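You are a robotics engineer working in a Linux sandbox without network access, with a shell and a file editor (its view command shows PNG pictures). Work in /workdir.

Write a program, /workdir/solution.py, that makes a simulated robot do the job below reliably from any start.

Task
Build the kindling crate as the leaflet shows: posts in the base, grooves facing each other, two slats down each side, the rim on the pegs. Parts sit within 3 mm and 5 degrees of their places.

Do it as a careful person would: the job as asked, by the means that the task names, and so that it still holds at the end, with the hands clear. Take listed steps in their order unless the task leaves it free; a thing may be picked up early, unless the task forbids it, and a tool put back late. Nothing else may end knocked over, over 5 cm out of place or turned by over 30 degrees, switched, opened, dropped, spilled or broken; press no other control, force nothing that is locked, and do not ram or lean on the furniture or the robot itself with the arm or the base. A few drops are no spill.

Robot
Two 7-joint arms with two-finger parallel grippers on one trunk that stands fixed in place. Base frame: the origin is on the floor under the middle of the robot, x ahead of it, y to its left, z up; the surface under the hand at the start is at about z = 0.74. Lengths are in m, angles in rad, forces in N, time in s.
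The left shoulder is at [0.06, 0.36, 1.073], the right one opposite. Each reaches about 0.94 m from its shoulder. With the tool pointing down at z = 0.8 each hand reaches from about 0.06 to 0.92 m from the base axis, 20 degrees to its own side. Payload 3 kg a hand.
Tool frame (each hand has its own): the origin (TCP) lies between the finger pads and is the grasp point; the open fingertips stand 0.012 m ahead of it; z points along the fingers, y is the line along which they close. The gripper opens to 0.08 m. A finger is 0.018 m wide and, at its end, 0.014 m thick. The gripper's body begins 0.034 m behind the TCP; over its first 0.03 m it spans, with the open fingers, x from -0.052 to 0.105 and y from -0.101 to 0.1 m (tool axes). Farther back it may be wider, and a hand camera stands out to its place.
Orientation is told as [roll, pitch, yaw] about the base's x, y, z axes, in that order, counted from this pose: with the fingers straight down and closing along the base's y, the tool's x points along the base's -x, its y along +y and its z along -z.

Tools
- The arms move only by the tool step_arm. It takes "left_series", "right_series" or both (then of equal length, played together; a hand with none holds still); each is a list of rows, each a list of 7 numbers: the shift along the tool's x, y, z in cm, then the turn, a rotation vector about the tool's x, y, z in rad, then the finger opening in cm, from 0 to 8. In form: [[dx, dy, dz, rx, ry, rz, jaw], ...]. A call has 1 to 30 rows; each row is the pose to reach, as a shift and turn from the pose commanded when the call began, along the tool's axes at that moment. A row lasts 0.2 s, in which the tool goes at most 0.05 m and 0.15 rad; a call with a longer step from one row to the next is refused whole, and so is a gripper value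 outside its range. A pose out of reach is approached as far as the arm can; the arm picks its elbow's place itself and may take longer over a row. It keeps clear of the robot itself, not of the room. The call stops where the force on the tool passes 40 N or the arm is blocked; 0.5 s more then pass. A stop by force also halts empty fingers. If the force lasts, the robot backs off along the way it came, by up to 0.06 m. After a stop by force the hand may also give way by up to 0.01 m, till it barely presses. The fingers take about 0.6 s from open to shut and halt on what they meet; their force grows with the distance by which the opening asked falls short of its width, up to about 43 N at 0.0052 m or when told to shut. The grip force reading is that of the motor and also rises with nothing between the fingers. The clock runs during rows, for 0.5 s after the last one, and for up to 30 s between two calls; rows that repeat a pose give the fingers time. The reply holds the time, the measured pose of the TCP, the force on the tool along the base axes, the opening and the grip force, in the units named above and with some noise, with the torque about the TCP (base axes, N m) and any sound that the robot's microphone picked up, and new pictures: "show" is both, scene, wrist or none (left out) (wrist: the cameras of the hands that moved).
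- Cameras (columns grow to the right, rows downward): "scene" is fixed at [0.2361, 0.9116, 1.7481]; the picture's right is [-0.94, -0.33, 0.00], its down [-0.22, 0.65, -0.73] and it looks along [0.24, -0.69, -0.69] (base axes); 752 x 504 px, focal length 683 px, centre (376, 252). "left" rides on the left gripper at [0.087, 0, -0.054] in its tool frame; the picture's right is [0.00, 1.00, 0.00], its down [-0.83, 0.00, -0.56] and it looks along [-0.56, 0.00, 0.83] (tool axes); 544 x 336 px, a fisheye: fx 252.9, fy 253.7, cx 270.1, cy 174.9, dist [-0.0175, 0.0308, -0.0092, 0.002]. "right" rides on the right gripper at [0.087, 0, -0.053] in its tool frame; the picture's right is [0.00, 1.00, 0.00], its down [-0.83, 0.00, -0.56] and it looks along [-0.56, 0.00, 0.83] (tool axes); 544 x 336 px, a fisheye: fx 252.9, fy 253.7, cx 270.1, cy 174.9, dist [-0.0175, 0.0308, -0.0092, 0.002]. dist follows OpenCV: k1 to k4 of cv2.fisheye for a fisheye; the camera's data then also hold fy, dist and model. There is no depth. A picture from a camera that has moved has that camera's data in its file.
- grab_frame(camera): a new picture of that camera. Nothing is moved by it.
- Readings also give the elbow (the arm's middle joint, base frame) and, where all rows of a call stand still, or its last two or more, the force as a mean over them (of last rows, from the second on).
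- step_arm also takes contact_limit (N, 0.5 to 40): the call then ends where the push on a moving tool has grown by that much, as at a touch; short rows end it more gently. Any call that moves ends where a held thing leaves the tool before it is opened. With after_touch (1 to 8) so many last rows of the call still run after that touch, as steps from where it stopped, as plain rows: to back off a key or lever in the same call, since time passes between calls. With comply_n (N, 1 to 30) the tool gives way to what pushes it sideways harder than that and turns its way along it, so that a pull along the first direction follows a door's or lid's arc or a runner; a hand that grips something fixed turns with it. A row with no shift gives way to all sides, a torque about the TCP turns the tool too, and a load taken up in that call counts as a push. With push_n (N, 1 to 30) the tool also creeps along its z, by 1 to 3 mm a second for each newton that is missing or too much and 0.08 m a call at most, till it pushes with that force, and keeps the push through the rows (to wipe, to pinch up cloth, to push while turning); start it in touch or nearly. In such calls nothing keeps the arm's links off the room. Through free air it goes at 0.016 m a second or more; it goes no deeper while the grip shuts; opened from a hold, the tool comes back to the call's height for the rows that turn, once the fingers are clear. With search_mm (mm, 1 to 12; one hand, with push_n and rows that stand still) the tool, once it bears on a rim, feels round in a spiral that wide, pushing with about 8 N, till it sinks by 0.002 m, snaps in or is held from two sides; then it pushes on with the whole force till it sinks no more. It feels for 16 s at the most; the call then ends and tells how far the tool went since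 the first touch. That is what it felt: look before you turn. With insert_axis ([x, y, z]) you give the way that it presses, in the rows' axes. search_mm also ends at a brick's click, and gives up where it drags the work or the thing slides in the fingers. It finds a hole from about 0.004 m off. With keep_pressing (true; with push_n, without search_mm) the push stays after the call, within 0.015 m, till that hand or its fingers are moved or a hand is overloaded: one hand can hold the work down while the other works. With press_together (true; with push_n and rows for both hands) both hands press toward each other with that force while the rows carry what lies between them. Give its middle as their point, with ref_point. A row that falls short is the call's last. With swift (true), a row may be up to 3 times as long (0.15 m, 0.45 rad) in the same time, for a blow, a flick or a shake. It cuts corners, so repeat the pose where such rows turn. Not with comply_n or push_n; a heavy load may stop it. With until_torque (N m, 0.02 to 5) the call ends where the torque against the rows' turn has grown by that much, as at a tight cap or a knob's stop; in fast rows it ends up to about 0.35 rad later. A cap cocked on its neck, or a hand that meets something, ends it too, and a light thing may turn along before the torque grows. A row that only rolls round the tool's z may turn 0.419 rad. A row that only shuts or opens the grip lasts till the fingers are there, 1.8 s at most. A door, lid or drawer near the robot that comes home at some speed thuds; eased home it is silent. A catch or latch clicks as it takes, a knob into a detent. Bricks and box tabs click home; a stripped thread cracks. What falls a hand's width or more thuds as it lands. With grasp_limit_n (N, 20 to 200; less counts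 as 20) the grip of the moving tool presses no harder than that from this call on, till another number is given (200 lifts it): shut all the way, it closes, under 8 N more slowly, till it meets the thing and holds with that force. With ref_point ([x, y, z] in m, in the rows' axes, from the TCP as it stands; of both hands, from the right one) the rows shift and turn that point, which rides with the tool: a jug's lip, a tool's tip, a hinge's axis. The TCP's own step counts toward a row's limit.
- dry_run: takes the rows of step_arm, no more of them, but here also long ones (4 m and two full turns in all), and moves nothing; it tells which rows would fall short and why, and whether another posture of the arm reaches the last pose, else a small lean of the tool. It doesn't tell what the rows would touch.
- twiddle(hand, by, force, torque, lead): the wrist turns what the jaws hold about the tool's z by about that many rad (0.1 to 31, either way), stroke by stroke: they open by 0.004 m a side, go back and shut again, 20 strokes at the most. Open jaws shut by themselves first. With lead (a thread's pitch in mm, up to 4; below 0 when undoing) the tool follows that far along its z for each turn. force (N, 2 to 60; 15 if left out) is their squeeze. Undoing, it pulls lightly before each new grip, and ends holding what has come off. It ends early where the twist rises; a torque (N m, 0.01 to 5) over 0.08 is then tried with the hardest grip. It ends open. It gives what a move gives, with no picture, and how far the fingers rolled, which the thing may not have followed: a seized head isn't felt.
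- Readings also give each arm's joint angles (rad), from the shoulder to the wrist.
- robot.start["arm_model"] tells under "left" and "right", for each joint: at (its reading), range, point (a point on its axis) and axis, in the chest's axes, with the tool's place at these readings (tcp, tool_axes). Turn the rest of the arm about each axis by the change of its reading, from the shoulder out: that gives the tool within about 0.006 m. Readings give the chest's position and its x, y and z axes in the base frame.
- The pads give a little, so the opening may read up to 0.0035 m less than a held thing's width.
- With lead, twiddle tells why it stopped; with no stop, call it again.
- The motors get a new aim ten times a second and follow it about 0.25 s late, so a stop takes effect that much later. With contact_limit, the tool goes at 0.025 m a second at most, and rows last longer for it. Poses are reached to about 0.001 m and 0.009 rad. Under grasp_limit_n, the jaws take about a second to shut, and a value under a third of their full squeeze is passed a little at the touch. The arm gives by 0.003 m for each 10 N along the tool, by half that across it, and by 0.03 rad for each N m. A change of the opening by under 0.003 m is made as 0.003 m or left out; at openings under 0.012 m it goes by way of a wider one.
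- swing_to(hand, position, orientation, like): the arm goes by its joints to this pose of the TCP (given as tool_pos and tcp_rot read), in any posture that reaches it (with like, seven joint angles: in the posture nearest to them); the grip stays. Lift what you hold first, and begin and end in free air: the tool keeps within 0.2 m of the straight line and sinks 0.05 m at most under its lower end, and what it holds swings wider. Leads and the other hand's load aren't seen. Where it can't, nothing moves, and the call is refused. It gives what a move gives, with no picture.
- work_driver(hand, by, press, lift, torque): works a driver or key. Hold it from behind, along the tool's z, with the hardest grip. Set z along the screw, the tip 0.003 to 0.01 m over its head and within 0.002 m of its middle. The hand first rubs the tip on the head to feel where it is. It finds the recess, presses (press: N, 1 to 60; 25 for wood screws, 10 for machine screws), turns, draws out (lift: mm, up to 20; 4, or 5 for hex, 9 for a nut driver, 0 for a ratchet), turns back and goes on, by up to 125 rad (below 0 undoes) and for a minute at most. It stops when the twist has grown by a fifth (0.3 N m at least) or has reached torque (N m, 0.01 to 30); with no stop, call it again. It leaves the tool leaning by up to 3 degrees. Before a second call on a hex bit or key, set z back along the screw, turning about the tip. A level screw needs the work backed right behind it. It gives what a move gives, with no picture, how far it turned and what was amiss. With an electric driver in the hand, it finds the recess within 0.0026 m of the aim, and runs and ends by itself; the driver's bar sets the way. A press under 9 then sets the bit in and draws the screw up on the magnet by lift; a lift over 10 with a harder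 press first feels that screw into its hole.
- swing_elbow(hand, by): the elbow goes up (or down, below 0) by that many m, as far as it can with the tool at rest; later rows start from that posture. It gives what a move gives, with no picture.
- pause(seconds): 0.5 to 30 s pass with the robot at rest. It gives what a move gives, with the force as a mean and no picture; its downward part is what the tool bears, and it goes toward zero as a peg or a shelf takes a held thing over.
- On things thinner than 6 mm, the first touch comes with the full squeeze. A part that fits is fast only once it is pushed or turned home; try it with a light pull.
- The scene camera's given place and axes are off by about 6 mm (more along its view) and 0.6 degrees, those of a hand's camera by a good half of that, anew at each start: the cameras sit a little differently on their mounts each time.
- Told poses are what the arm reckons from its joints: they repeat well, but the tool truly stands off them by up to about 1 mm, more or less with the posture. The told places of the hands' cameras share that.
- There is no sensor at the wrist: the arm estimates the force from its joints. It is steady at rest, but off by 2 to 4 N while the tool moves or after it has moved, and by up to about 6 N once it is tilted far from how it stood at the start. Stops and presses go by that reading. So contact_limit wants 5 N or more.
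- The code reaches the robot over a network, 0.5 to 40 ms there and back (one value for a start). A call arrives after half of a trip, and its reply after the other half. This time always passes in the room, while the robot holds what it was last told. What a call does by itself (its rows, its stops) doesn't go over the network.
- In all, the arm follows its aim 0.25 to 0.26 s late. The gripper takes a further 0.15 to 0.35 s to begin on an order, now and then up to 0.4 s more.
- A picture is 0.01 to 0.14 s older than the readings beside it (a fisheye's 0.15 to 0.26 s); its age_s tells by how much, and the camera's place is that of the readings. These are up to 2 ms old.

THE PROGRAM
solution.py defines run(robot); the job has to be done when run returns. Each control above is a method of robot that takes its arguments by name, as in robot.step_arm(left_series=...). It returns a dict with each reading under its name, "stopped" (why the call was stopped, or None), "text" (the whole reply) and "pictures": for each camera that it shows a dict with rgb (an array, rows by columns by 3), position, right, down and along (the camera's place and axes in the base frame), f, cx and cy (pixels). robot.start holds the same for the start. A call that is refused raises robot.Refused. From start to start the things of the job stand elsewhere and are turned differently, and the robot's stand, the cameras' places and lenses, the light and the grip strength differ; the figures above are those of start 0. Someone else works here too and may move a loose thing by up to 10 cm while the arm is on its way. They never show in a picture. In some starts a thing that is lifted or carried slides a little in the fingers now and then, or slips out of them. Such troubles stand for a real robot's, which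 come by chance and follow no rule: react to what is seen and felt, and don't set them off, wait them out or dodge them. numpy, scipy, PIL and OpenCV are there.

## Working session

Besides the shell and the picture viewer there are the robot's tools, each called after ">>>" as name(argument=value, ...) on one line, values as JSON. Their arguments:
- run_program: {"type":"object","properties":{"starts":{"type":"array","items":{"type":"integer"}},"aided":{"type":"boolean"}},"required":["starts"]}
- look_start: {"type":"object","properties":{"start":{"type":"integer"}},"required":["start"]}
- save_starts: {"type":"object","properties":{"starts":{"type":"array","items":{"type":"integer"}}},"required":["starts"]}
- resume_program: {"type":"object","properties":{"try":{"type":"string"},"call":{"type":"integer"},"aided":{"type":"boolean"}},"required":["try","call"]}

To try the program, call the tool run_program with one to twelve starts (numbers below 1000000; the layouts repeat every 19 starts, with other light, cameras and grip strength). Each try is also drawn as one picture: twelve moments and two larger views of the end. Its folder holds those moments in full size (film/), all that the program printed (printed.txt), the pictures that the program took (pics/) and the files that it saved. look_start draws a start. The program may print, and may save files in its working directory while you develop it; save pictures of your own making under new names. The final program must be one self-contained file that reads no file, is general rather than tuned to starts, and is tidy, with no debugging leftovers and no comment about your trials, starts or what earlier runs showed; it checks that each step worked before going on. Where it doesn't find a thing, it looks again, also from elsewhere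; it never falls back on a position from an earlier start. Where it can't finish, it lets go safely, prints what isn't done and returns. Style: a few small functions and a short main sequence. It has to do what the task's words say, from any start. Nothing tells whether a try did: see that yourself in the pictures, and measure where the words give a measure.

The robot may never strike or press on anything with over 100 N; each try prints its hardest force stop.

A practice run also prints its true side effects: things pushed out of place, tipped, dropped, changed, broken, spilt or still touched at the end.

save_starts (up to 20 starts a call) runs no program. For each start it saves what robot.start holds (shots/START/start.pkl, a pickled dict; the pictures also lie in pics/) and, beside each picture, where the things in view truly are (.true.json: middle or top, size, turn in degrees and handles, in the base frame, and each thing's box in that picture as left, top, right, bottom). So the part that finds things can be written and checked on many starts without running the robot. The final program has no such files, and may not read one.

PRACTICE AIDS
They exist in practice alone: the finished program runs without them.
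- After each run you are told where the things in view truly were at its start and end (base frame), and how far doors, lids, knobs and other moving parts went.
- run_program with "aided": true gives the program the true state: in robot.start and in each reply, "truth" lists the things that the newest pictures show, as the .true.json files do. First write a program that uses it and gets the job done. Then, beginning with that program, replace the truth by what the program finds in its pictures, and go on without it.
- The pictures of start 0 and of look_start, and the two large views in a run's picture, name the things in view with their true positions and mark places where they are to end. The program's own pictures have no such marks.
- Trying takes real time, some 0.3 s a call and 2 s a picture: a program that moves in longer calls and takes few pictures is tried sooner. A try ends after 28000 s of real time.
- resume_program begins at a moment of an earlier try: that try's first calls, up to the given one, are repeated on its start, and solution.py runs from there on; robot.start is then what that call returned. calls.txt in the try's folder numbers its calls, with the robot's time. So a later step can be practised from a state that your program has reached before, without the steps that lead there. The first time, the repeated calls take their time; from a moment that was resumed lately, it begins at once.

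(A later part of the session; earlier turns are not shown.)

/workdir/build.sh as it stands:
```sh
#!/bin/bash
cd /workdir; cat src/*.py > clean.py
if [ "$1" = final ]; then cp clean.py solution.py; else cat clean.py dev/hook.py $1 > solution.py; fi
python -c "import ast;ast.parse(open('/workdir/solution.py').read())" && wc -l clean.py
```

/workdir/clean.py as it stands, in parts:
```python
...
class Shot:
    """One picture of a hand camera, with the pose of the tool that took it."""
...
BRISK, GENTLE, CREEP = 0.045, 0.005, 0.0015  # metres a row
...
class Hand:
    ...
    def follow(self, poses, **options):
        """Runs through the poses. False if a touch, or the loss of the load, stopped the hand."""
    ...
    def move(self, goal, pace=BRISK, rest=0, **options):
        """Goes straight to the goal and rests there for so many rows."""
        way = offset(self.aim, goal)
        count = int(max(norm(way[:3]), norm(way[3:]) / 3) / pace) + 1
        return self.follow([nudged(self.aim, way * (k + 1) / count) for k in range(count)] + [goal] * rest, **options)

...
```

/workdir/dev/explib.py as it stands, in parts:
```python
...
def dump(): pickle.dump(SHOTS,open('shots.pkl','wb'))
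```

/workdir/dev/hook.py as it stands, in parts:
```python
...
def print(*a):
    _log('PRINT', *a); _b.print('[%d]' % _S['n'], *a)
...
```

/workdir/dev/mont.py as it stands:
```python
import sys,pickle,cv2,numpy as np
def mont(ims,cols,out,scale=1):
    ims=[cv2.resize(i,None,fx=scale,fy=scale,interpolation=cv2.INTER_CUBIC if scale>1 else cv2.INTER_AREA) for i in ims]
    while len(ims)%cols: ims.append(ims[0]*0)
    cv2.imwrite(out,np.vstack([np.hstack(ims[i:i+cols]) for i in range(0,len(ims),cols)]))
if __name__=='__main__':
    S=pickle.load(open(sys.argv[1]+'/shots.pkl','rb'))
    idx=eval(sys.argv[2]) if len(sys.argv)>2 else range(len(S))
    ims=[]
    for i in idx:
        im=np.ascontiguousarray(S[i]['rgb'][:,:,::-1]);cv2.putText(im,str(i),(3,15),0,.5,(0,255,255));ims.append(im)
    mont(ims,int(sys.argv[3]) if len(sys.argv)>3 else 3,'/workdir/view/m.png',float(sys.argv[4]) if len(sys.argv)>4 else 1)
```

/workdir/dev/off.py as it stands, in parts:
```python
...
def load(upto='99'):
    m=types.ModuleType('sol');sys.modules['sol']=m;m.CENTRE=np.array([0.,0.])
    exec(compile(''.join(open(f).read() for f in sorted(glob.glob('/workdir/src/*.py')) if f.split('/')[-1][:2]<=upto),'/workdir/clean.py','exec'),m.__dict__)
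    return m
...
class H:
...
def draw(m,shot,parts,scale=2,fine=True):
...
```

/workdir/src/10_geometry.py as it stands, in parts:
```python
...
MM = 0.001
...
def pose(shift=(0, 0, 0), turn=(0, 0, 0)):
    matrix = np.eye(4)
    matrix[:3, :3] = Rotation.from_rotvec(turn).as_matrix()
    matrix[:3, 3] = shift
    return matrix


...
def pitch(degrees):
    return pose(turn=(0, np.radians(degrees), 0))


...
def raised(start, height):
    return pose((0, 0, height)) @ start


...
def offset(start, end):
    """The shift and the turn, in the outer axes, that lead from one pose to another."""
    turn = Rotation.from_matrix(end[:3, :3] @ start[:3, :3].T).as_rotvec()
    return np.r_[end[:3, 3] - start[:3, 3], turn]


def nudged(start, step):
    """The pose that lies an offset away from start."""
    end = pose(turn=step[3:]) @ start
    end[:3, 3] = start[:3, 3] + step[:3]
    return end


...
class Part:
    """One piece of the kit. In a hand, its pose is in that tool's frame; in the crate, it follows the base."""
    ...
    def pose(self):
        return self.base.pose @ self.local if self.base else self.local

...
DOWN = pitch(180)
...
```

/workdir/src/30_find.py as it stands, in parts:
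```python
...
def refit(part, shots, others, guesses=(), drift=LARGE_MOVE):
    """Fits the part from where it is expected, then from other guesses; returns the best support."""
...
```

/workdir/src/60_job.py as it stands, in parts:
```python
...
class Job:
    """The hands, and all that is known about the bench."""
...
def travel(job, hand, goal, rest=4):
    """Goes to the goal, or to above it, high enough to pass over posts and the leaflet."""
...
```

```bash
cd /workdir; sed -n '16,44p' runs/007_start6/log.txt | cut -c1-220; echo ...; grep -n "PICK long" runs/007_start6/log.txt; awk '/PICK long/{f=1} f' runs/007_start6/log.txt | head -64 | cut -c1-220
```

```text
[42 88s]     stock#14 mounts [ 0.9  1.3  0.1  1.8  2.3 -2.6] [ 0.2  1.9 -1.9 -6.5 -1.8  3. ]
[42 88s] PICK post (0.3884 0.1155 0.8021 | -0.1 -0.1 165.5) left cost 4.1 grasp (-0.0000 0.0000 0.0330 | -0.0 -0.0 -0.0)
[46 105s]   refit#15 post  [17] sup 0.96 [-1.8  0.5 -0.7 -2.1 -0.7  3.5]
[49 108s]   refit#16 post  [17, 18] sup 0.84 [-0.2  0.   0.4 -2.   0.6  3.7]
[49 108s]   steer [ -0.1  -0.8 -60.2  -0.8  -3.3   3.5] aim-err [-0.1  0.9  0.5 -1.1  3.8  0.2]
[51 111s]    guarded 11 pos [0.3864, 0.1153, 0.8337] F [0.3, 0.7, 1.0] w 0.0499
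[52 113s]   gripped w 0.0357 F 44.9
[54 115s]   refit#17 post held [19] sup 0.80 [-0.5 -0.4 -1.  12.3  8.6  6.2]
[54 115s] INSERT post [100. -65.  56.] left polar [-0.5   0.65  0.84 -0.02  0.   -1.85]
[58 121s]   refit#18 post held [21] sup 0.80 [ 0.4  0.1 -0.2 -2.9 -6.5  2.8]
[58 121s]   crate#19 [20, 21] hits 0.99/256 [-0.8  1.3 -0.2 -1.2 -1.9  2.9]
[61 124s]   refit#20 post held [22] sup 0.63 [ 0.2 -0.   0.2 -0.   8.2 -0.1]
[61 124s]   crate#21 [20, 21, 22] hits 0.99/431 [-0.3  0.   0.1 -1.4 -0.2  0.6]
[61 124s]   steer [ -0.2   0.  -41.2  -0.9   8.1  -0.1] aim-err [-0.1  0.2  0.3 -0.6 -0.1  0.6]
[63 126s]   refit#22 post held [23] sup 0.76 [ -0.3   0.1  -0.3  -1.3 -12.   -2. ]
[63 126s]   crate#23 [20, 21, 22, 23] hits 0.99/609 [-0.1  0.   0.  -0.4  0.5  0.3]
[63 126s]   steer [-0.5  0.5 -0.4  0.4 -3.2 -1.4] aim-err [ 0.2 -0.2  0.4 -0.  -8.4  0.5]
[65 128s]   refit#24 post held [24] sup 0.80 [-0.  -0.  -0.1  0.4 -2.5  0.3]
[65 128s]   crate#25 [20, 21, 22, 24] hits 0.99/607 [-0.1  0.1 -0.3 -0.2 -0.  -0.1]
[65 128s]   steer [ 0.3 -0.2 -0.4 -0.1 -5.9 -1.4] aim-err [-0.2  0.   0.3 -0.5 -5.1  2.1]
[67 130s]   refit#26 post held [25] sup 0.77 [-0.   0.   0.1 -0.4  2.4 -1.5]
[67 130s]   crate#27 [20, 21, 22, 25] hits 0.99/609 [-0.1 -0.1  0.2 -0.2 -0.4  0.4]
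[67 130s]   steer [ 0.3 -0.1  0.8  0.2 -3.9 -2.4] aim-err [-0.6  0.1 -0.1 -0.5  0.8  3.4]
[69 131s]   refit#28 post held [26] sup 0.78 [ 0.  -0.  -0.   0.6 -0.5  0.8]
[69 131s]   crate#29 [20, 21, 22, 26] hits 0.99/609 [ 0.   0.  -0.1  0.1  0.2 -0.3]
[69 131s]   steer [-1.  -0.4  0.1 -0.3 -4.  -1.8] aim-err [ 0.5  0.5 -0.3 -0.7  4.5  5.8]
[71 133s]   refit#30 post held [27] sup 0.78 [-0.  -0.1  0.  -0.5  1.6  3.9]
[71 133s]   crate#31 [20, 21, 22, 27] hits 0.99/610 [-0.   0.1  0.1 -0.3  0.   0.2]
[71 133s]   steer [ 0.2  0.1 -0.7  4.5  4.8 11.1] aim-err [ 0.3  0.5  0.4 -5.   1.4 -1.3]
...
165:[207 299s] PICK long slat (0.3781 -0.0963 0.7614 | -0.0 0.1 100.7) right cost 4.3 grasp (-0.0090 0.0000 0.0120 | 0.0 20.0 0.0)
216:[262 373s] PICK long slat (0.5886 -0.4692 0.7617 | -0.1 0.1 108.7) right cost 4.3 grasp (-0.0040 -0.0000 0.0120 | -0.0 20.0 -0.0)
255:[305 438s] PICK long slat (0.3428 0.0003 0.7611 | 0.0 -0.0 89.9) left cost 4.3 grasp (0.0090 -0.0000 0.0120 | 0.0 20.0 180.0)
324:[373 532s] PICK long slat (0.3417 0.0000 0.7613 | 0.0 -0.0 135.5) left cost 4.3 grasp (-0.0090 0.0000 0.0120 | 0.0 20.0 -0.0)
[207 299s] PICK long slat (0.3781 -0.0963 0.7614 | -0.0 0.1 100.7) right cost 4.3 grasp (-0.0090 0.0000 0.0120 | 0.0 20.0 0.0)
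[212 315s]   refit#103 long slat  [77] sup 1.00 [ 0.  -0.4  0.   0.  -0.1 -5.4]
[215 318s]   refit#104 long slat  [77, 78] sup 0.92 [-0.1  0.1 -0.7  0.1 -0.1  0.3]
[215 318s]   steer [  0.1   0.6 -40.7   1.   -1.   -5.8] aim-err [-0.2 -0.5 -0.2 -0.8  0.8  6.1]
[217 321s]    guarded 7 pos [0.3799, -0.1056, 0.7723] F [1.6, 1.7, 3.1] w 0.0262
[218 322s]   gripped w 0.0115 F 45.0
[220 324s]   refit#105 long slat held [79] sup 0.74 [-0.2  0.3  0.8 -1.9  7.9 -0.4]
[220 324s] INSERT long slat [ 0. 65. 31.] right polar [ 0.61  0.53  0.79 -0.28  0.19  0.18]
[224 330s]   refit#106 long slat held [81] sup 0.99 [ -0.2   0.1   1.   -4.  -28.    1.8]
[224 330s]   crate#107 [80, 81] hits 0.93/789 [ 0.7 -1.3 -0.1  0.2 -1.3 -2.7] [-0.3 -0.6  5.7] [ 1.2 -1.3  0.4] [0.3 0.  1.4] [ 0.3 -0.1 -5. ]
[227 333s]   refit#108 long slat held [82] sup 0.96 [  0.2  -0.1  -1.9  -1.4 -14.7   0.3]
[227 333s]   crate#109 [80, 81, 82] hits 0.93/1164 [ 0.3 -0.  -0.2  1.  -0.3  0.4] [-0.2 -0.6  5. ] [ 1.5 -1.4 -0.5] [0.3 0.  4.2] [ 0.3 -0.1 -5. ]
[227 333s]   steer [  0.2  -0.2  -3.7 -15.5  -1.1  -2.9] aim-err [-0.2 -0.1 -0.3  1.8 -0.3  3.1]
[229 335s]   refit#110 long slat held [83] sup 0.93 [ 0.1  0.1 -0.7 -1.9 -7.9 -1. ]
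[229 335s]   crate#111 [80, 81, 82, 83] hits 0.93/1518 [-0.1 -0.1  0.   0.6 -0.1  0.2] [-0.1 -0.6  6. ] [ 1.6 -1.5 -0.9] [ 0.4 -0.1  4.8] [ 0.3 -0.1 -5. ]
[229 335s]   steer [ 0.1 -0.1 -0.6 -3.1  1.  -2.6] aim-err [-0.3 -0.2 -0.4 -2.5 -3.5  5.5]
[231 336s]   refit#112 long slat held [84] sup 0.94 [ 0.  -0.  -0.1  0.5  0.5  0.3]
[231 336s]   crate#113 [80, 81, 82, 84] hits 0.93/1520 [-0.2  0.   0.2  0.6  0.1  0.2] [-0.  -0.5  6. ] [ 1.7 -1.5 -1.2] [0.4 0.  5.7] [ 0.3 -0.1 -5. ]
[231 336s]   steer [ 0.1  0.   0.1  1.7 -1.1  3.8] aim-err [-0.6 -0.3 -0.4 -3.1 -1.7  1.7]
[233 338s]   refit#114 long slat held [85] sup 0.95 [ 0.   0.  -0.1 -1.5 -0.1 -0.6]
[233 338s]   crate#115 [80, 81, 82, 85] hits 0.93/1523 [-0.  -0.1 -0.   0.3  0.2  0.1] [-0.  -0.5  6. ] [ 1.7 -1.6 -1.4] [0.5 0.  5.6] [ 0.3 -0.1 -5. ]
[233 338s]   steer [ 0.1 -0.   0.   1.9 -2.6  3.6] aim-err [-0.7 -0.3 -0.5 -4.8 -0.6 -2. ]
[235 340s]   refit#116 long slat held [86] sup 0.94 [-0.1  0.   0.7 -2.5  7.6 -0.5]
[235 340s]   crate#117 [80, 81, 82, 86] hits 0.93/1518 [ 0.1 -0.  -0.1  0.2  0.4 -0.2] [-0.  -0.5  5.6] [ 1.8 -1.6 -1.5] [0.5 0.  5.6] [ 0.3 -0.1 -5. ]
[235 340s]   steer [ 0.2  0.2  0.9  2.9 -0.2 -5. ] aim-err [-0.8 -0.4 -0.9  0.  -2.5  3.3]
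[237 342s]   refit#118 long slat held [87] sup 0.93 [ 0.   0.1 -0.1 -5.7 -2.3 -1.5]
[237 342s]   crate#119 [80, 81, 82, 87] hits 0.93/1524 [ 0.1 -0.1 -0.   0.4  0.1  0.3] [-0.  -0.5  5.8] [ 1.7 -1.5 -1.8] [0.5 0.1 5.8] [ 0.3 -0.1 -5. ]
[237 342s]   steer [-0.4 -0.6 -0.3  1.5 -6.1  4.4] aim-err [-0.3  0.1 -0.7 -3.4 -2.1 -0.4]
[239 343s]   refit#120 long slat held [88] sup 0.93 [ 0.  -0.  -0.3 -1.2 -2.1 -0.1]
[239 343s]   crate#121 [80, 81, 82, 88] hits 0.93/1519 [-0.   0.   0.1 -0.2  0.4  0. ] [ 0.  -0.4  5.5] [ 1.7 -1.5 -1.7] [0.6 0.1 5.9] [ 0.3 -0.1 -5. ]
[239 343s]   steer [ 0.2  0.2 -0.4 -0.6 -6.8 -4.2] aim-err [-0.5 -0.1 -0.4 -5.2  3.9  3.9]
[240 346s] STOPPED stopped in row 10 (right hand): the force on the tool changed by as much as was asked; the commanded pose now lies on the row's line, as far along as the tool got
[240 346s]    guarded 11 pos [0.4964, -0.0583, 0.8748] F [2.3, 1.4, -0.5] w 0.0115
[241 347s] PRINT Setback: a long slat caught on its way in
[241 347s] INSERT long slat [ 0. 65. 31.] right polar [ 0.6   0.53  0.79 -0.33  0.2   0.18]
[245 352s]   refit#122 long slat held [90] sup 0.98 [-0.1 -0.   1.   2.8  3.5  1.8]
[245 352s]   crate#123 [89, 90] hits 0.92/736 [-0.2 -0.2  0.2 -0.4  0.9 -0.6] [ 0.3 -0.4  5.6] [ 1.7 -1.3 -1.5] [ 0.8 -0.2 -3.3] [ 0.3 -0.1 -5. ]
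[248 355s]   refit#124 long slat held [91] sup 0.93 [ 0.1  0.  -0.6 -1.2  0.3 -1.7]
[248 355s]   crate#125 [89, 90, 91] hits 0.93/1087 [ 0.2  0.  -0.3  0.2 -0.2  0.1] [ 0.3 -0.4  6.9] [ 1.9 -1.3 -1.1] [ 0.8 -0.1 -0.4] [ 0.3 -0.1 -5. ]
[248 355s]   steer [ 0.2  0.6 -2.7  1.2 -1.8 -2.4] aim-err [-0.1 -0.8 -0.1 -0.7 -0.1  0.3]
[250 357s]   refit#126 long slat held [92] sup 0.91 [-0.   0.  -0.1 -7.4 -3.8 -1.1]
[250 357s]   crate#127 [89, 90, 91, 92] hits 0.93/1441 [ 0.1  0.3  0.1 -0.1 -0.5 -0.1] [ 0.2 -0.4  7.9] [ 1.9 -1.4 -1.2] [ 0.7 -0.2 -0.8] [ 0.3 -0.1 -5. ]
[250 357s]   steer [-0.3 -0.1 -0.4 -3.  -9.5 -0.8] aim-err [ 0.3 -0.4  0.3 -1.7  1.6  2.9]
[252 358s]   refit#128 long slat held [93] sup 0.90 [-0.   0.   0.1 -5.7  1.2 -0.9]
[252 358s]   crate#129 [89, 90, 91, 93] hits 0.93/1448 [-0.3 -0.1 -0.1  0.   0.1  0.3] [ 0.2 -0.4  7.9] [ 1.8 -1.4 -1.5] [ 0.7 -0.2  1.2] [ 0.3 -0.1 -5. ]
[253 361s]    guarded 11 pos [0.4965, -0.058, 0.8719] F [1.5, 1.1, 1.5] w 0.0115
[254 361s]   refit#130 long slat held [94] sup 0.91 [ 0.   0.  -0.  -1.   5.5 -0.6]
[255 365s]    guarded 16 pos [0.4962, -0.0583, 0.7957] F [-0.5, 0.7, 3.0] w 0.0115
[256 366s]    guarded 4 pos [0.4964, -0.0578, 0.793] F [-0.3, 0.2, 4.9] w 0.0115
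[262 373s]   crate#131 [95, 96] hits 0.92/721 [ 0.3  0.2  0.2 -0.4  1.2  0.3] [ 0.1 -0.3 11.6] [ 1.7 -1.6  0.9] [ 0.3 -0.4 -6.3] [ 1.2 -0.7 17.3]
[262 373s]   refit#132 long slat  [95, 96] sup 0.46 [  0.7  -0.6  -0.1 -10.5   1.7   1.9]
[262 373s] PICK long slat (0.5886 -0.4692 0.7617 | -0.1 0.1 108.7) right cost 4.3 grasp (-0.0040 -0.0000 0.0120 | -0.0 20.0 -0.0)
[265 381s]   refit#133 long slat  [97] sup 1.00 [-0.5  0.2  0.1  0.  -0.1 -0.4]
[268 385s]   refit#134 long slat  [97, 98] sup 0.99 [-0.1 -0.1 -1.   0.3 -0.1  0. ]
[268 385s]   steer [ -0.7   0.1 -40.9  -0.1   2.4  -0.2] aim-err [ 0.7 -0.1 -0.2  0.4 -2.5  0.2]
[270 387s]    guarded 7 pos [0.5895, -0.4726, 0.773] F [0.9, -0.3, 2.3] w 0.0253
[271 389s]   gripped w 0.0115 F 44.8
[273 390s]   refit#135 long slat held [99] sup 0.97 [  0.3   0.2  -1.3   4.  -52.6   4.5]
[273 390s] INSERT long slat [  0. -65.  31.] right polar [ 0.5   0.64  0.79 -0.35  0.19  0.29]
[278 400s]   refit#136 long slat held [101] sup 0.83 [  0.6   0.3  -3.2  11.  -38.8  -1.8]
[278 400s]   crate#137 [100, 101] hits 0.86/723 [-0.2 -0.4 -0.2  0.1  0.4  0.5] [ 0.2 -0.5  3.3] [ 1.7 -1.6  0.9] [ 0.8 -0.3 -3.7] [ 1.  -0.6 -1.6]
[281 403s]   refit#138 long slat held [102] sup 0.75 [-0.3  0.2  2.5 -5.   9.  -4.3]
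[281 403s]   crate#139 [100, 101, 102] hits 0.86/1080 [-0.2  0.1 -0.  -0.   0.5 -0.4] [ 0.1 -0.4  2.7] [ 1.7 -1.6  0.9] [ 0.8 -0.3 -5.3] [ 1.1 -0.5 -1.7]
[281 403s]   steer [ 0.1  0.6  1.1 12.1 -6.8 -9.6] aim-err [-0.1  0.2 -0.8 -3.2  0.9  6.5]
```

```bash
cd /workdir/dev && cat > rp.py <<'E'
from off import *
import cv2,json,os
from mont import mont
class Run:
    def __init__(s,name,m=None):
        s.m=m or load();s.dir=f'/workdir/runs/{name}';s.meta,s.rec=pickle.load(open(s.dir+'/rec.pkl','rb'))
        fs=sorted([f for f in glob.glob(s.dir+'/pics/*.png') if not os.path.basename(f).startswith('000')],key=lambda f:int(os.path.basename(f).split('_')[0]))
        assert len(fs)==len(s.meta),(len(fs),len(s.meta))
        s.files=dict(zip(sorted(s.meta),fs));s.shapes={k.name:k for k in s.m.KIT}
        s.mounts=dict(zip(('left','right'),[r for r in s.rec if r['kind']=='stock'][-1]['mounts']))
    def shot(s,i,mount=None):
        d=dict(s.meta[i]);d['rgb']=cv2.imread(s.files[i])[...,::-1];h=H(s.m,d['hand']);h.cast=d['cast'];h.mount=s.mounts[d['hand']] if mount is None else mount
        o=s.m.Shot(h,d,d['opening']);o.id=i;return o
    def part(s,t):
        p=s.m.Part(s.shapes[t[0]],t[1],t[2]);p.held=t[3];p.slot=t[4] or None;return p
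    def get(s,k):
        r=s.rec[k];return (s.part(r['part']) if 'part' in r else None),[s.shot(*x) for x in r.get('shots',[])],[s.part(o) for o in r.get('outs',r['others'])]
    def pics(s,k,scale=2):
        p,shots,o=s.get(k)
        if p: p.pose=s.rec[k]['out'];o=o+[p]
        return [draw(s.m,x,o,scale) for x in shots]
if __name__=='__main__':
    r=Run(sys.argv[1]);ims=sum([r.pics(int(k)) for k in sys.argv[2:]],[])
    mont(ims,2 if len(ims)>1 else 1,'../view/a.png',1 if len(ims)<3 else .75)
E
python rp.py 007_start6 111
```

```text
(no output)
```

View /workdir/view/a.png

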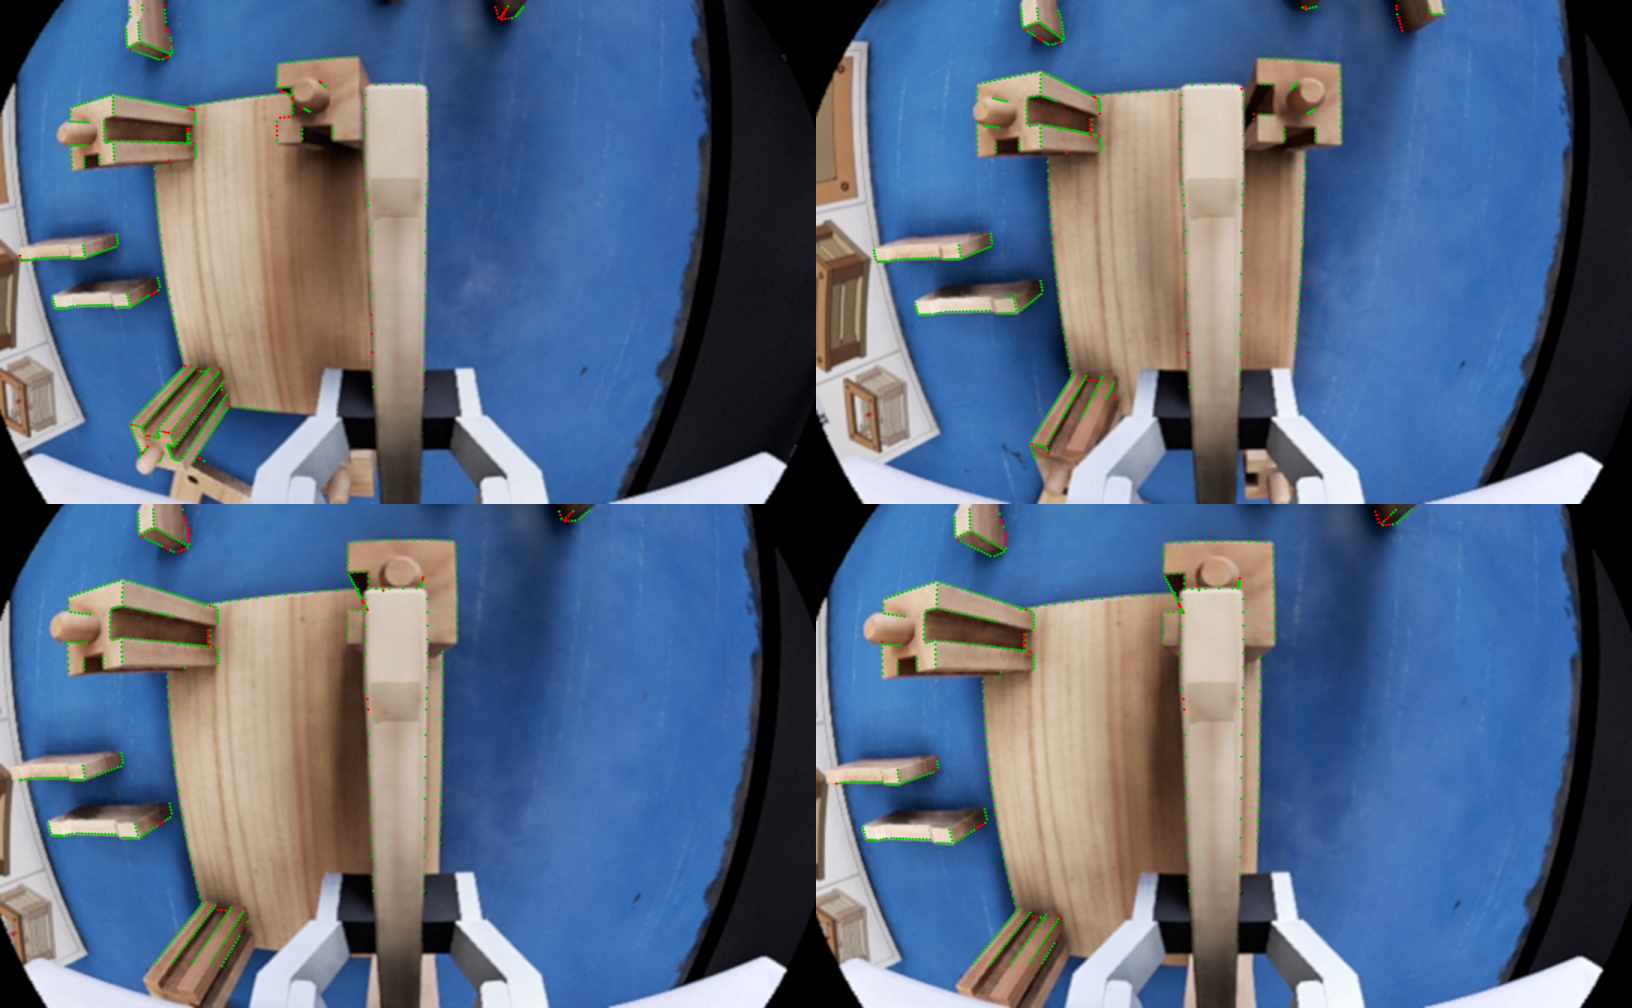

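```bash
cd /workdir/dev && cat > t3.py <<'E'
from rp import *
for name,k,ids in (('007_start6',105,range(79,95)),('007_start6',135,range(99,106))):
    r=Run(name);m=r.m
    for i in ids:
        p,_,_=r.get(k);p0=p.pose;s=r.shot(i);sh=m.refit(p,[s],[])
        T=[t for t in r.meta[i]['truth'] if t['name']=='long slat' and t['centre'][2]>.77]
        w=s.tool@p0
        print(i,'%.2f'%sh,m.offset(p0,p.pose)*1000,[(np.array(t['centre'])*1000-w[:3,3]*1000,t['tilt'],np.diff(t['foot_top_z'])*1000) for t in T],'pred tilt %.1f'%np.degrees(np.arccos(w[2,2])),'%.1f'%(1000*s.opening))
mont([cv2.imread(r.files[i])[:,200:340] for i in (78,79,80,81,82,98,99,100,101,102)],5,'../view/a.png',2.2)
E
python t3.py; grep -h -E "STOPPED|PRINT|TEXT|SOUND" ../runs/007_start[01]/log.txt | cut -c1-170
```

```text
79 0.74 [-0.2   0.35  0.76 -1.87  7.94 -0.42] [(array([-0.62,  0.65,  1.7 ]), 0, array([44.]))] pred tilt 0.2 11.5
80 0.99 [-0.5   0.5   3.35 -5.68 12.64 -0.02] [(array([-0.33, -0.14,  1.95]), 1, array([45.]))] pred tilt 0.6 11.5
81 0.94 [ -0.32   0.88   6.2  -23.    91.46  -8.02] [(array([0.1 , 0.19, 1.67]), 1, array([46.]))] pred tilt 0.6 11.5
82 0.96 [ -0.12   0.26  -0.13  -2.34 -33.94   2.88] [(array([-0.38,  0.48,  1.51]), 1, array([47.]))] pred tilt 1.3 11.5
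83 0.94 [ -0.01   0.32  -0.93  -3.27 -42.74   2.05] [(array([-0.52,  1.03,  1.37]), 2, array([51.]))] pred tilt 2.4 11.5
84 0.95 [  0.01   0.25  -1.09   1.32 -43.46   3.23] [(array([-0.29,  0.19,  1.03]), 2, array([51.]))] pred tilt 2.6 11.5
85 0.96 [  0.04   0.3   -1.35  -0.87 -46.51   2.33] [(array([-0.29,  0.19,  1.03]), 2, array([51.]))] pred tilt 2.6 11.5
86 0.95 [ -0.09   0.29  -0.38  -3.17 -34.63   2.38] [(array([-0.31,  0.24,  1.36]), 2, array([50.]))] pred tilt 2.3 11.5
87 0.94 [ -0.01   0.34  -0.81  -3.98 -41.28   1.71] [(array([-1.09,  0.6 ,  2.3 ]), 2, array([51.]))] pred tilt 2.3 11.5
88 0.95 [ -0.01   0.32  -0.97  -5.23 -41.79   1.84] [(array([-0.39,  0.41,  1.21]), 2, array([51.]))] pred tilt 2.3 11.5
89 0.93 [ -0.3    0.84   6.49 -18.38  95.66  -6.78] [(array([-0.72,  0.42,  1.53]), 2, array([52.]))] pred tilt 2.7 11.5
90 0.82 [ -0.1    0.94   3.04 -17.59  79.22  -5.51] [(array([-0.51,  1.13,  1.63]), 2, array([51.]))] pred tilt 2.7 11.5
91 0.94 [ -0.08   0.34  -0.35  -6.46 -34.41   1.51] [(array([-0.55,  0.74,  1.59]), 2, array([50.]))] pred tilt 2.3 11.5
92 0.93 [ -0.07   0.37  -0.51 -12.31 -39.65   0.96] [(array([-1.14,  0.73,  1.87]), 2, array([50.]))] pred tilt 2.3 11.5
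93 0.92 [ -0.06   0.35  -0.57 -12.72 -41.14   1.23] [(array([0.09, 0.89, 1.2 ]), 3, array([51.]))] pred tilt 2.8 11.5
94 0.93 [ -0.1    0.34  -0.29 -12.54 -31.28   1.29] [(array([-0.62,  0.73,  1.52]), 3, array([50.]))] pred tilt 2.7 11.5
99 0.97 [  0.27   0.19  -1.31   3.98 -52.57   4.47] [(array([-92.03, 419.8 , -10.59]), 0, array([44.])), (array([-0.03,  0.8 ,  1.41]), 0, array([44.]))] pred tilt 0.2 11.5
100 0.72 [   2.27   -0.45   -7.18   13.18 -170.27   12.02] [(array([ -96.31,    1.13, -128.32]), 0, array([44.])), (array([-0.31,  1.13,  1.68]), 3, array([54.]))] pred tilt 3.2 11.5
101 0.83 [  0.85   0.49  -4.33  11.03 -88.62   1.59] [(array([-166.21,    1.21, -128.43]), 0, array([44.])), (array([-0.21,  0.21,  1.57]), 3, array([54.]))] pred tilt 3.2 11.5
102 0.60 [   2.91   -1.17  -14.54   22.7  -178.54   19.84] [(array([-131.12,    2.03,  -89.22]), 0, array([44.])), (array([-0.12,  1.03,  1.78]), 6, array([61.]))] pred tilt 5.4 11.5
103 0.37 [  0.55   0.36  10.   -11.93 245.5  -22.03] [(array([-131.27,    1.93,  -90.48]), 0, array([44.])), (array([-0.27,  0.93,  1.52]), 5, array([58.]))] pred tilt 4.7 11.5
104 0.74 [  0.18   0.81  -4.57  61.3   95.64 -14.32] [(array([-131.27,   -7.5 , -101.87]), 0, array([44.])), (array([-0.27,  0.5 ,  1.13]), 25, array([115.]))] pred tilt 25.0 11.5
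105 0.71 [  0.4    0.91  -1.23   5.99 -71.53  -3.29] [(array([-129.75,   -6.21, -101.13]), 0, array([44.])), (array([-0.75,  0.79,  0.87]), 24, array([113.]))] pred tilt 24.3 11.5
[240 347s] PRINT Setback: a long slat caught on its way in
[262 372s] PRINT Setback: a long slat caught on its way in
[284 396s] PRINT Setback: a long slat caught on its way in
[284 396s] PRINT Setback: there is no room to put a long slat down
[303 436s] PRINT Setback: there is no room to put a long slat down
[324 486s] PRINT Setback: there is no room to put a long slat down
[243 360s] PRINT Setback: a long slat caught on its way in
[249 373s] PRINT Setback: the crate is not where it was
[291 451s] STOPPED stopped in row 10 (right hand): the force on the tool changed by as much as was asked; the commanded pose now lies on the row's line, as far along as t
[292 452s] PRINT Setback: a long slat caught on its way in
[292 452s] PRINT Setback: there is no room to put a long slat down
[311 496s] PRINT Setback: there is no room to put a long slat down
[332 544s] PRINT Setback: there is no room to put a long slat down
```

View /workdir/view/a.png

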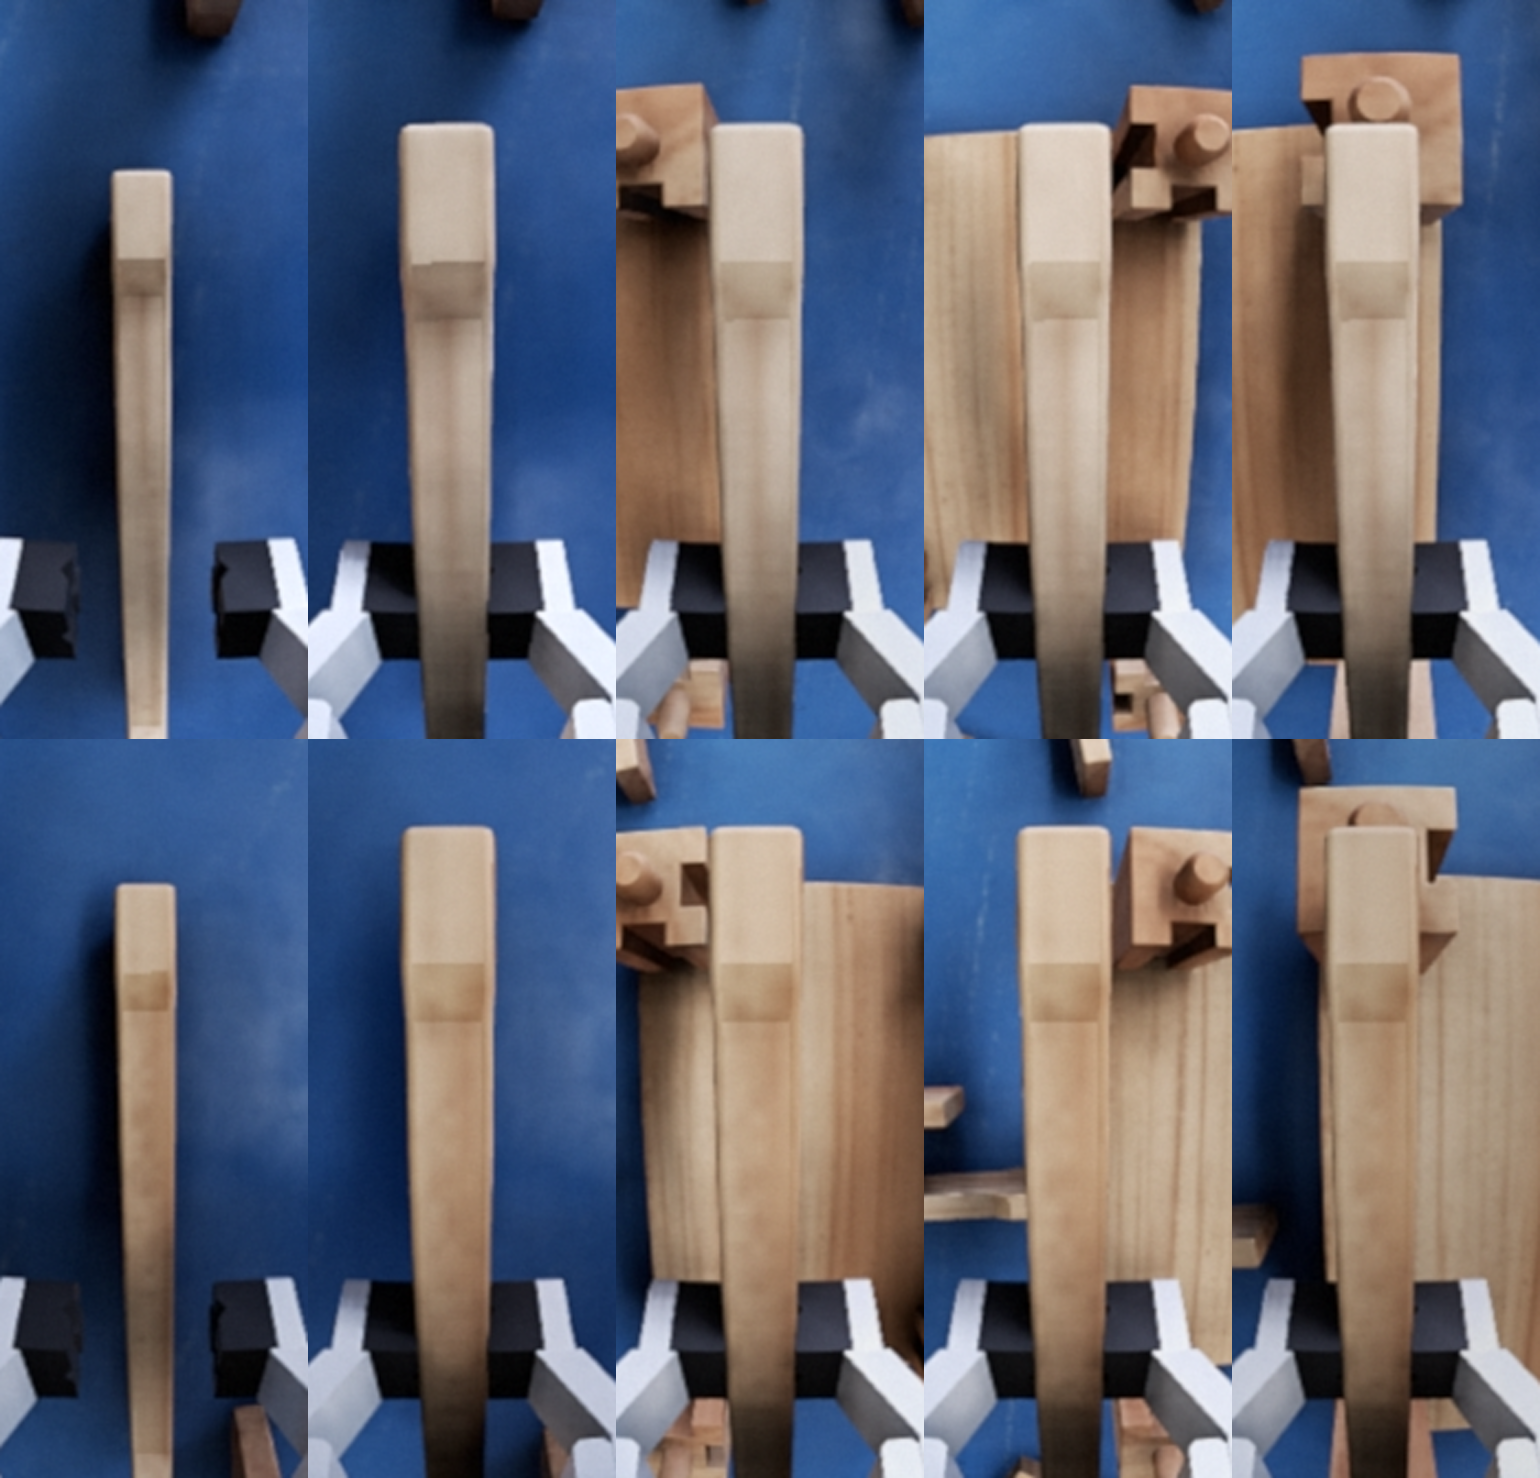

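```bash
cd /workdir && cat > dev/e2.py <<'E'
def run(robot):
    np.set_printoptions(precision=1,suppress=True,linewidth=200,sign=' ',floatmode='fixed')
    job=Job(robot);L,R=job.hands;travel(job,L,L.home);h=R
    f=open('e.txt','w')
    class W:
        def step_arm(s,**k): s.o=robot.step_arm(**k);return s.o
    h.robot=w=W()
    def rep(tag,ref): _b.print(tag,offset(ref,h.tool)*1000,np.array(w.o['right_ft_force']),w.o['stopped'] or '',file=f)
    for g in (pose((.5,-.06,.93),(0,0,1.5))@pitch(20)@DOWN,pose((.72,0,.93),(0,0,-.2))@DOWN):
        travel(job,h,raised(g,.03),0);h.move(g,.015,rest=4);rep('arr',g)
        for i in range(3): h.move(g,rest=9);rep('hold',g)
        for y in (.5,1,1.5,1,.5,0): h.move(pose((0,y*MM,0))@g,rest=4);rep('y%.1f'%y,h.aim)
        for z in (2,4,6,10,14): h.move(raised(g,-z*MM),CREEP,rest=2);rep('z-%d'%z,h.aim)
        for y in (0,0,.5,1,.5,0):
            q=pose((0,y*MM,0))@g
            h.follow([raised(q,z*MM) for z in (8,8,5,2,0,0,0,0)]);rep('hop%.1f'%y,q)
        h.move(raised(g,-.012),CREEP,contact_limit=9);rep('in',h.aim)
        h.move(raised(g,-.05),GENTLE,contact_limit=9);rep('in',h.aim)
E
./build.sh dev/e2.py
```

```text
1161 clean.py
```

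>>> run_program(starts=[6], aided=true)

```text
start 6: the program ran to its end; ended at 101 s after 51 calls; force stops 0; side effects: none; picture: runs/008_start6/film.png
truly, at the start (base frame, m): crate base middle [0.561, -0.05, 0.749], turned -90.0 degrees; grooved post middle [0.502, 0.294, 0.803], turned 26.0 degrees; grooved post middle [0.387, 0.115, 0.803], turned 165.0 degrees; grooved post middle [0.349, 0.389, 0.803], turned -62.0 degrees; grooved post middle [0.431, 0.285, 0.803], turned -74.0 degrees; long slat middle [0.496, -0.322, 0.762], turned -68.0 degrees; long slat middle [0.406, -0.317, 0.762], turned -76.0 degrees; long slat middle [0.378, -0.096, 0.762], turned 101.0 degrees; long slat middle [0.588, -0.468, 0.762], turned -71.0 degrees; short slat middle [0.767, -0.072, 0.762], turned 1.0 degrees; short slat middle [0.723, -0.03, 0.762], turned 4.0 degrees; short slat middle [0.659, -0.273, 0.762], turned -80.0 degrees; short slat middle [0.818, -0.333, 0.762], turned -163.0 degrees; crate rim middle [0.681, 0.305, 0.748], turned -119.0 degrees
truly, at the end (base frame, m): crate base middle [0.561, -0.05, 0.749], turned -90.0 degrees; grooved post middle [0.502, 0.294, 0.803], turned 26.0 degrees; grooved post middle [0.387, 0.115, 0.803], turned 165.0 degrees; grooved post middle [0.349, 0.389, 0.803], turned -62.0 degrees; grooved post middle [0.431, 0.285, 0.803], turned -74.0 degrees; long slat middle [0.496, -0.322, 0.762], turned -68.0 degrees; long slat middle [0.406, -0.317, 0.762], turned -76.0 degrees; long slat middle [0.378, -0.096, 0.762], turned 101.0 degrees; long slat middle [0.588, -0.468, 0.762], turned -71.0 degrees; short slat middle [0.767, -0.072, 0.762], turned 1.0 degrees; short slat middle [0.723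, -0.03, 0.762], turned 4.0 degrees; short slat middle [0.659, -0.273, 0.762], turned -80.0 degrees; short slat middle [0.818, -0.333, 0.762], turned -163.0 degrees; crate rim middle [0.681, 0.305, 0.748], turned -119.0 degrees; leaflet middle [0.954, -0.06, 0.873], turned -87.0 degrees
```

```bash
cd /workdir && cat runs/008_start6/e.txt
```

```text
arr [-0.2  0.6 -0.5 -0.1 -1.9  3.7] [ 0.1  3.1  1.7] 
hold [-0.2  0.6 -0.5 -0.1 -1.9  3.7] [ 0.1  2.8  1.7] 
hold [-0.2  0.6 -0.5 -0.1 -1.9  3.7] [ 0.1  2.9  1.5] 
hold [-0.2  0.6 -0.6 -0.1 -1.9  3.7] [ 0.2  2.9  1.7] 
y0.5 [-0.2  0.1 -0.5 -0.1 -1.9  3.7] [ 0.1  2.9  1.8] 
y1.0 [-0.2 -0.4 -0.5 -0.1 -1.9  3.7] [ 0.2  2.9  1.7] 
y1.5 [ 0.3 -0.1 -0.7 -0.1 -1.9  3.7] [-1.3  3.0  1.5] 
y1.0 [ 0.2  0.4 -0.8 -0.1 -1.9  3.7] [-1.3  3.0  1.6] 
y0.5 [-0.2  0.0 -0.5 -0.1 -1.9  3.7] [ 0.3  2.4 -0.4] 
y0.0 [-0.2  0.5 -0.5 -0.1 -1.9  3.7] [ 0.6  2.5 -0.6] 
z-2 [-0.1  0.4 -0.9 -0.1 -1.9  3.7] [ 1.6  1.4  1.5] 
z-4 [-0.2  0.6  0.3 -0.1 -1.9  3.7] [ 1.7 -0.2  1.5] 
z-6 [-0.1  0.5 -0.1 -0.1 -1.9  3.7] [ 1.9 -0.5  3.2] 
z-10 [-0.5 -0.1 -0.5 -0.1 -1.9  3.7] [ 1.7  1.5  0.8] 
z-14 [-0.5  0.1 -0.4 -0.1 -1.9  3.7] [ 0.8  1.4  1.2] 
hop0.0 [ 0.2  0.1 -0.1 -0.1 -1.9  3.7] [ 2.1  0.7  2.2] 
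hop0.0 [ 0.2 -0.1 -0.1 -0.1 -1.9  3.7] [ 1.6  0.7  1.4] 
hop0.5 [-0.1 -0.4 -0.4 -0.1 -1.9  3.7] [-1.0  0.3  2.2] 
hop1.0 [ 0.4  0.1 -0.2 -0.1 -1.9  3.7] [ 1.4  1.3  1.5] 
hop0.5 [ 0.4  0.0 -0.2 -0.1 -1.9  3.7] [ 2.1  2.1  3.2] 
hop0.0 [ 0.5  0.4 -0.3 -0.1 -1.9  3.7] [ 1.4  1.5  3.0] 
in [ 0.2  0.0 -0.1 -0.1 -1.9  3.7] [ 0.8  0.1  3.1] 
in [-0.2  0.3 -0.6 -1.9  0.1  3.0] [ 2.4  1.1  4.4] 
arr [ 0.3  0.3 -0.8 -2.4 -1.6 -1.0] [ 1.5  2.6  1.3] 
hold [ 0.3  0.3 -0.7 -2.4 -1.6 -1.0] [ 1.6  2.6  1.1] 
hold [ 0.3  0.3 -0.7 -2.4 -1.6 -1.0] [ 1.7  2.6  1.1] 
hold [ 0.3  0.3 -0.7 -2.4 -1.6 -1.0] [ 1.6  2.6  1.1] 
y0.5 [ 0.3 -0.2 -0.7 -2.4 -1.6 -1.0] [ 1.6  2.7  1.2] 
y1.0 [-0.1  0.8 -0.6 -2.4 -1.6 -1.0] [ 0.3  1.5  1.2] 
y1.5 [-0.1  0.3 -0.5 -2.4 -1.6 -1.0] [ 0.4  1.6  1.1] 
y1.0 [-0.1  0.8 -0.5 -2.4 -1.6 -1.0] [ 0.3  1.4  1.0] 
y0.5 [ 0.4 -0.2 -0.6 -2.4 -1.6 -1.0] [ 2.2  0.9  1.1] 
y0.0 [ 0.3  0.3 -0.7 -2.4 -1.6 -1.0] [ 2.1  1.2  1.1] 
z-2 [ 0.1  0.5 -0.6 -2.4 -1.6 -1.0] [ 1.6  0.1  2.1] 
z-4 [ 0.4  0.5 -0.7 -2.4 -1.6 -1.0] [-0.4  0.6  0.8] 
z-6 [ 0.3  0.4 -0.8 -2.4 -1.6 -1.0] [ 0.9  0.6  0.6] 
z-10 [ 0.6  0.6 -0.4 -2.4 -1.6 -1.0] [ 0.8  0.4  3.0] 
z-14 [ 0.3  0.4 -0.2 -2.4 -1.6 -1.0] [ 0.7  0.7  2.9] 
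hop0.0 [ 0.1  0.3 -0.5 -2.4 -1.6 -1.0] [ 0.4 -1.6  2.4] 
hop0.0 [ 0.3  0.4 -0.5 -2.4 -1.6 -1.0] [ 1.1 -0.7  1.3] 
hop0.5 [-0.5  0.3 -0.5 -2.4 -1.6 -1.0] [ 0.8  1.1  2.7] 
hop1.0 [ 0.2  0.8 -0.3 -2.4 -1.6 -1.0] [ 0.7  1.5  1.4] 
hop0.5 [ 0.2  0.7 -0.5 -2.4 -1.6 -1.0] [ 2.1 -0.2  1.4] 
hop0.0 [-0.6  0.3 -0.1 -2.4 -1.6 -1.0] [ 1.7  0.8  3.7] 
in [-0.4  0.5 -0.6 -2.4 -1.6 -1.0] [ 1.3  1.2  1.2] 
in [ 0.2  0.4 -0.3 -2.4 -1.6 -1.0] [ 1.2  0.6  2.7] 
```

```bash
cd /workdir && cat > dev/e2.py <<'E'
def run(robot):
    job=Job(robot);L,R=job.hands;travel(job,L,L.home);h=R
    D={}
    def rep(tag): D.setdefault(tag,[]).append(offset(h.aim,h.tool)*1000)
    g=pose((.5,-.06,1.05),(0,0,1.5))@pitch(20)@DOWN
    travel(job,h,g)
    for s,pace,kw in ((1.5,BRISK,{}),(2.5,BRISK,{}),(5,BRISK,{}),(5,CREEP,{}),(5,CREEP,dict(contact_limit=12))):
        tag='z%.1f/%.3f%s'%(s,pace,len(kw));h.move(g,rest=2);rep(tag)
        for i in range(22): h.move(raised(h.aim,-s*MM),pace,**kw);rep(tag)
    for s in (15,30,60):
        h.move(g);rep('y%d'%s)
        for i in range(14): h.move(pose((0,s*MM*(1-i%2),0))@g,.015,rest=2);rep('y%d'%s)
    for s in (4,12,40):
        h.move(g);rep('yaw%d'%s)
        for i in range(16): h.move(nudged(h.aim,np.array([0,0,0,0,0,s*MM])),rest=2);rep('yaw%d'%s)
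    _pickle.dump(D,open('e.pkl','wb'))
E
./build.sh dev/e2.py
```

```text
1161 clean.py
```

>>> run_program(starts=[6], aided=true)

```text
start 6: the program ran to its end; ended at 247 s after 215 calls; force stops 0; side effects: none; picture: runs/009_start6/film.png
truly, at the start (base frame, m): crate base middle [0.561, -0.05, 0.749], turned -90.0 degrees; grooved post middle [0.502, 0.294, 0.803], turned 26.0 degrees; grooved post middle [0.387, 0.115, 0.803], turned 165.0 degrees; grooved post middle [0.349, 0.389, 0.803], turned -62.0 degrees; grooved post middle [0.431, 0.285, 0.803], turned -74.0 degrees; long slat middle [0.496, -0.322, 0.762], turned -68.0 degrees; long slat middle [0.406, -0.317, 0.762], turned -76.0 degrees; long slat middle [0.378, -0.096, 0.762], turned 101.0 degrees; long slat middle [0.588, -0.468, 0.762], turned -71.0 degrees; short slat middle [0.767, -0.072, 0.762], turned 1.0 degrees; short slat middle [0.723, -0.03, 0.762], turned 4.0 degrees; short slat middle [0.659, -0.273, 0.762], turned -80.0 degrees; short slat middle [0.818, -0.333, 0.762], turned -163.0 degrees; crate rim middle [0.681, 0.305, 0.748], turned -119.0 degrees
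truly, at the end (base frame, m): crate base middle [0.561, -0.05, 0.749], turned -90.0 degrees; grooved post middle [0.502, 0.294, 0.803], turned 26.0 degrees; grooved post middle [0.387, 0.115, 0.803], turned 165.0 degrees; grooved post middle [0.349, 0.389, 0.803], turned -62.0 degrees; grooved post middle [0.431, 0.285, 0.803], turned -74.0 degrees; long slat middle [0.496, -0.322, 0.762], turned -68.0 degrees; long slat middle [0.406, -0.317, 0.762], turned -76.0 degrees; long slat middle [0.378, -0.096, 0.762], turned 101.0 degrees; long slat middle [0.588, -0.468, 0.762], turned -71.0 degrees; short slat middle [0.767, -0.072, 0.762], turned 1.0 degrees; short slat middle [0.723, -0.03, 0.762], turned 4.0 degrees; short slat middle [0.659, -0.273, 0.762], turned -80.0 degrees; short slat middle [0.818, -0.333, 0.762], turned -163.0 degrees; crate rim middle [0.681, 0.305, 0.748], turned -119.0 degrees
```

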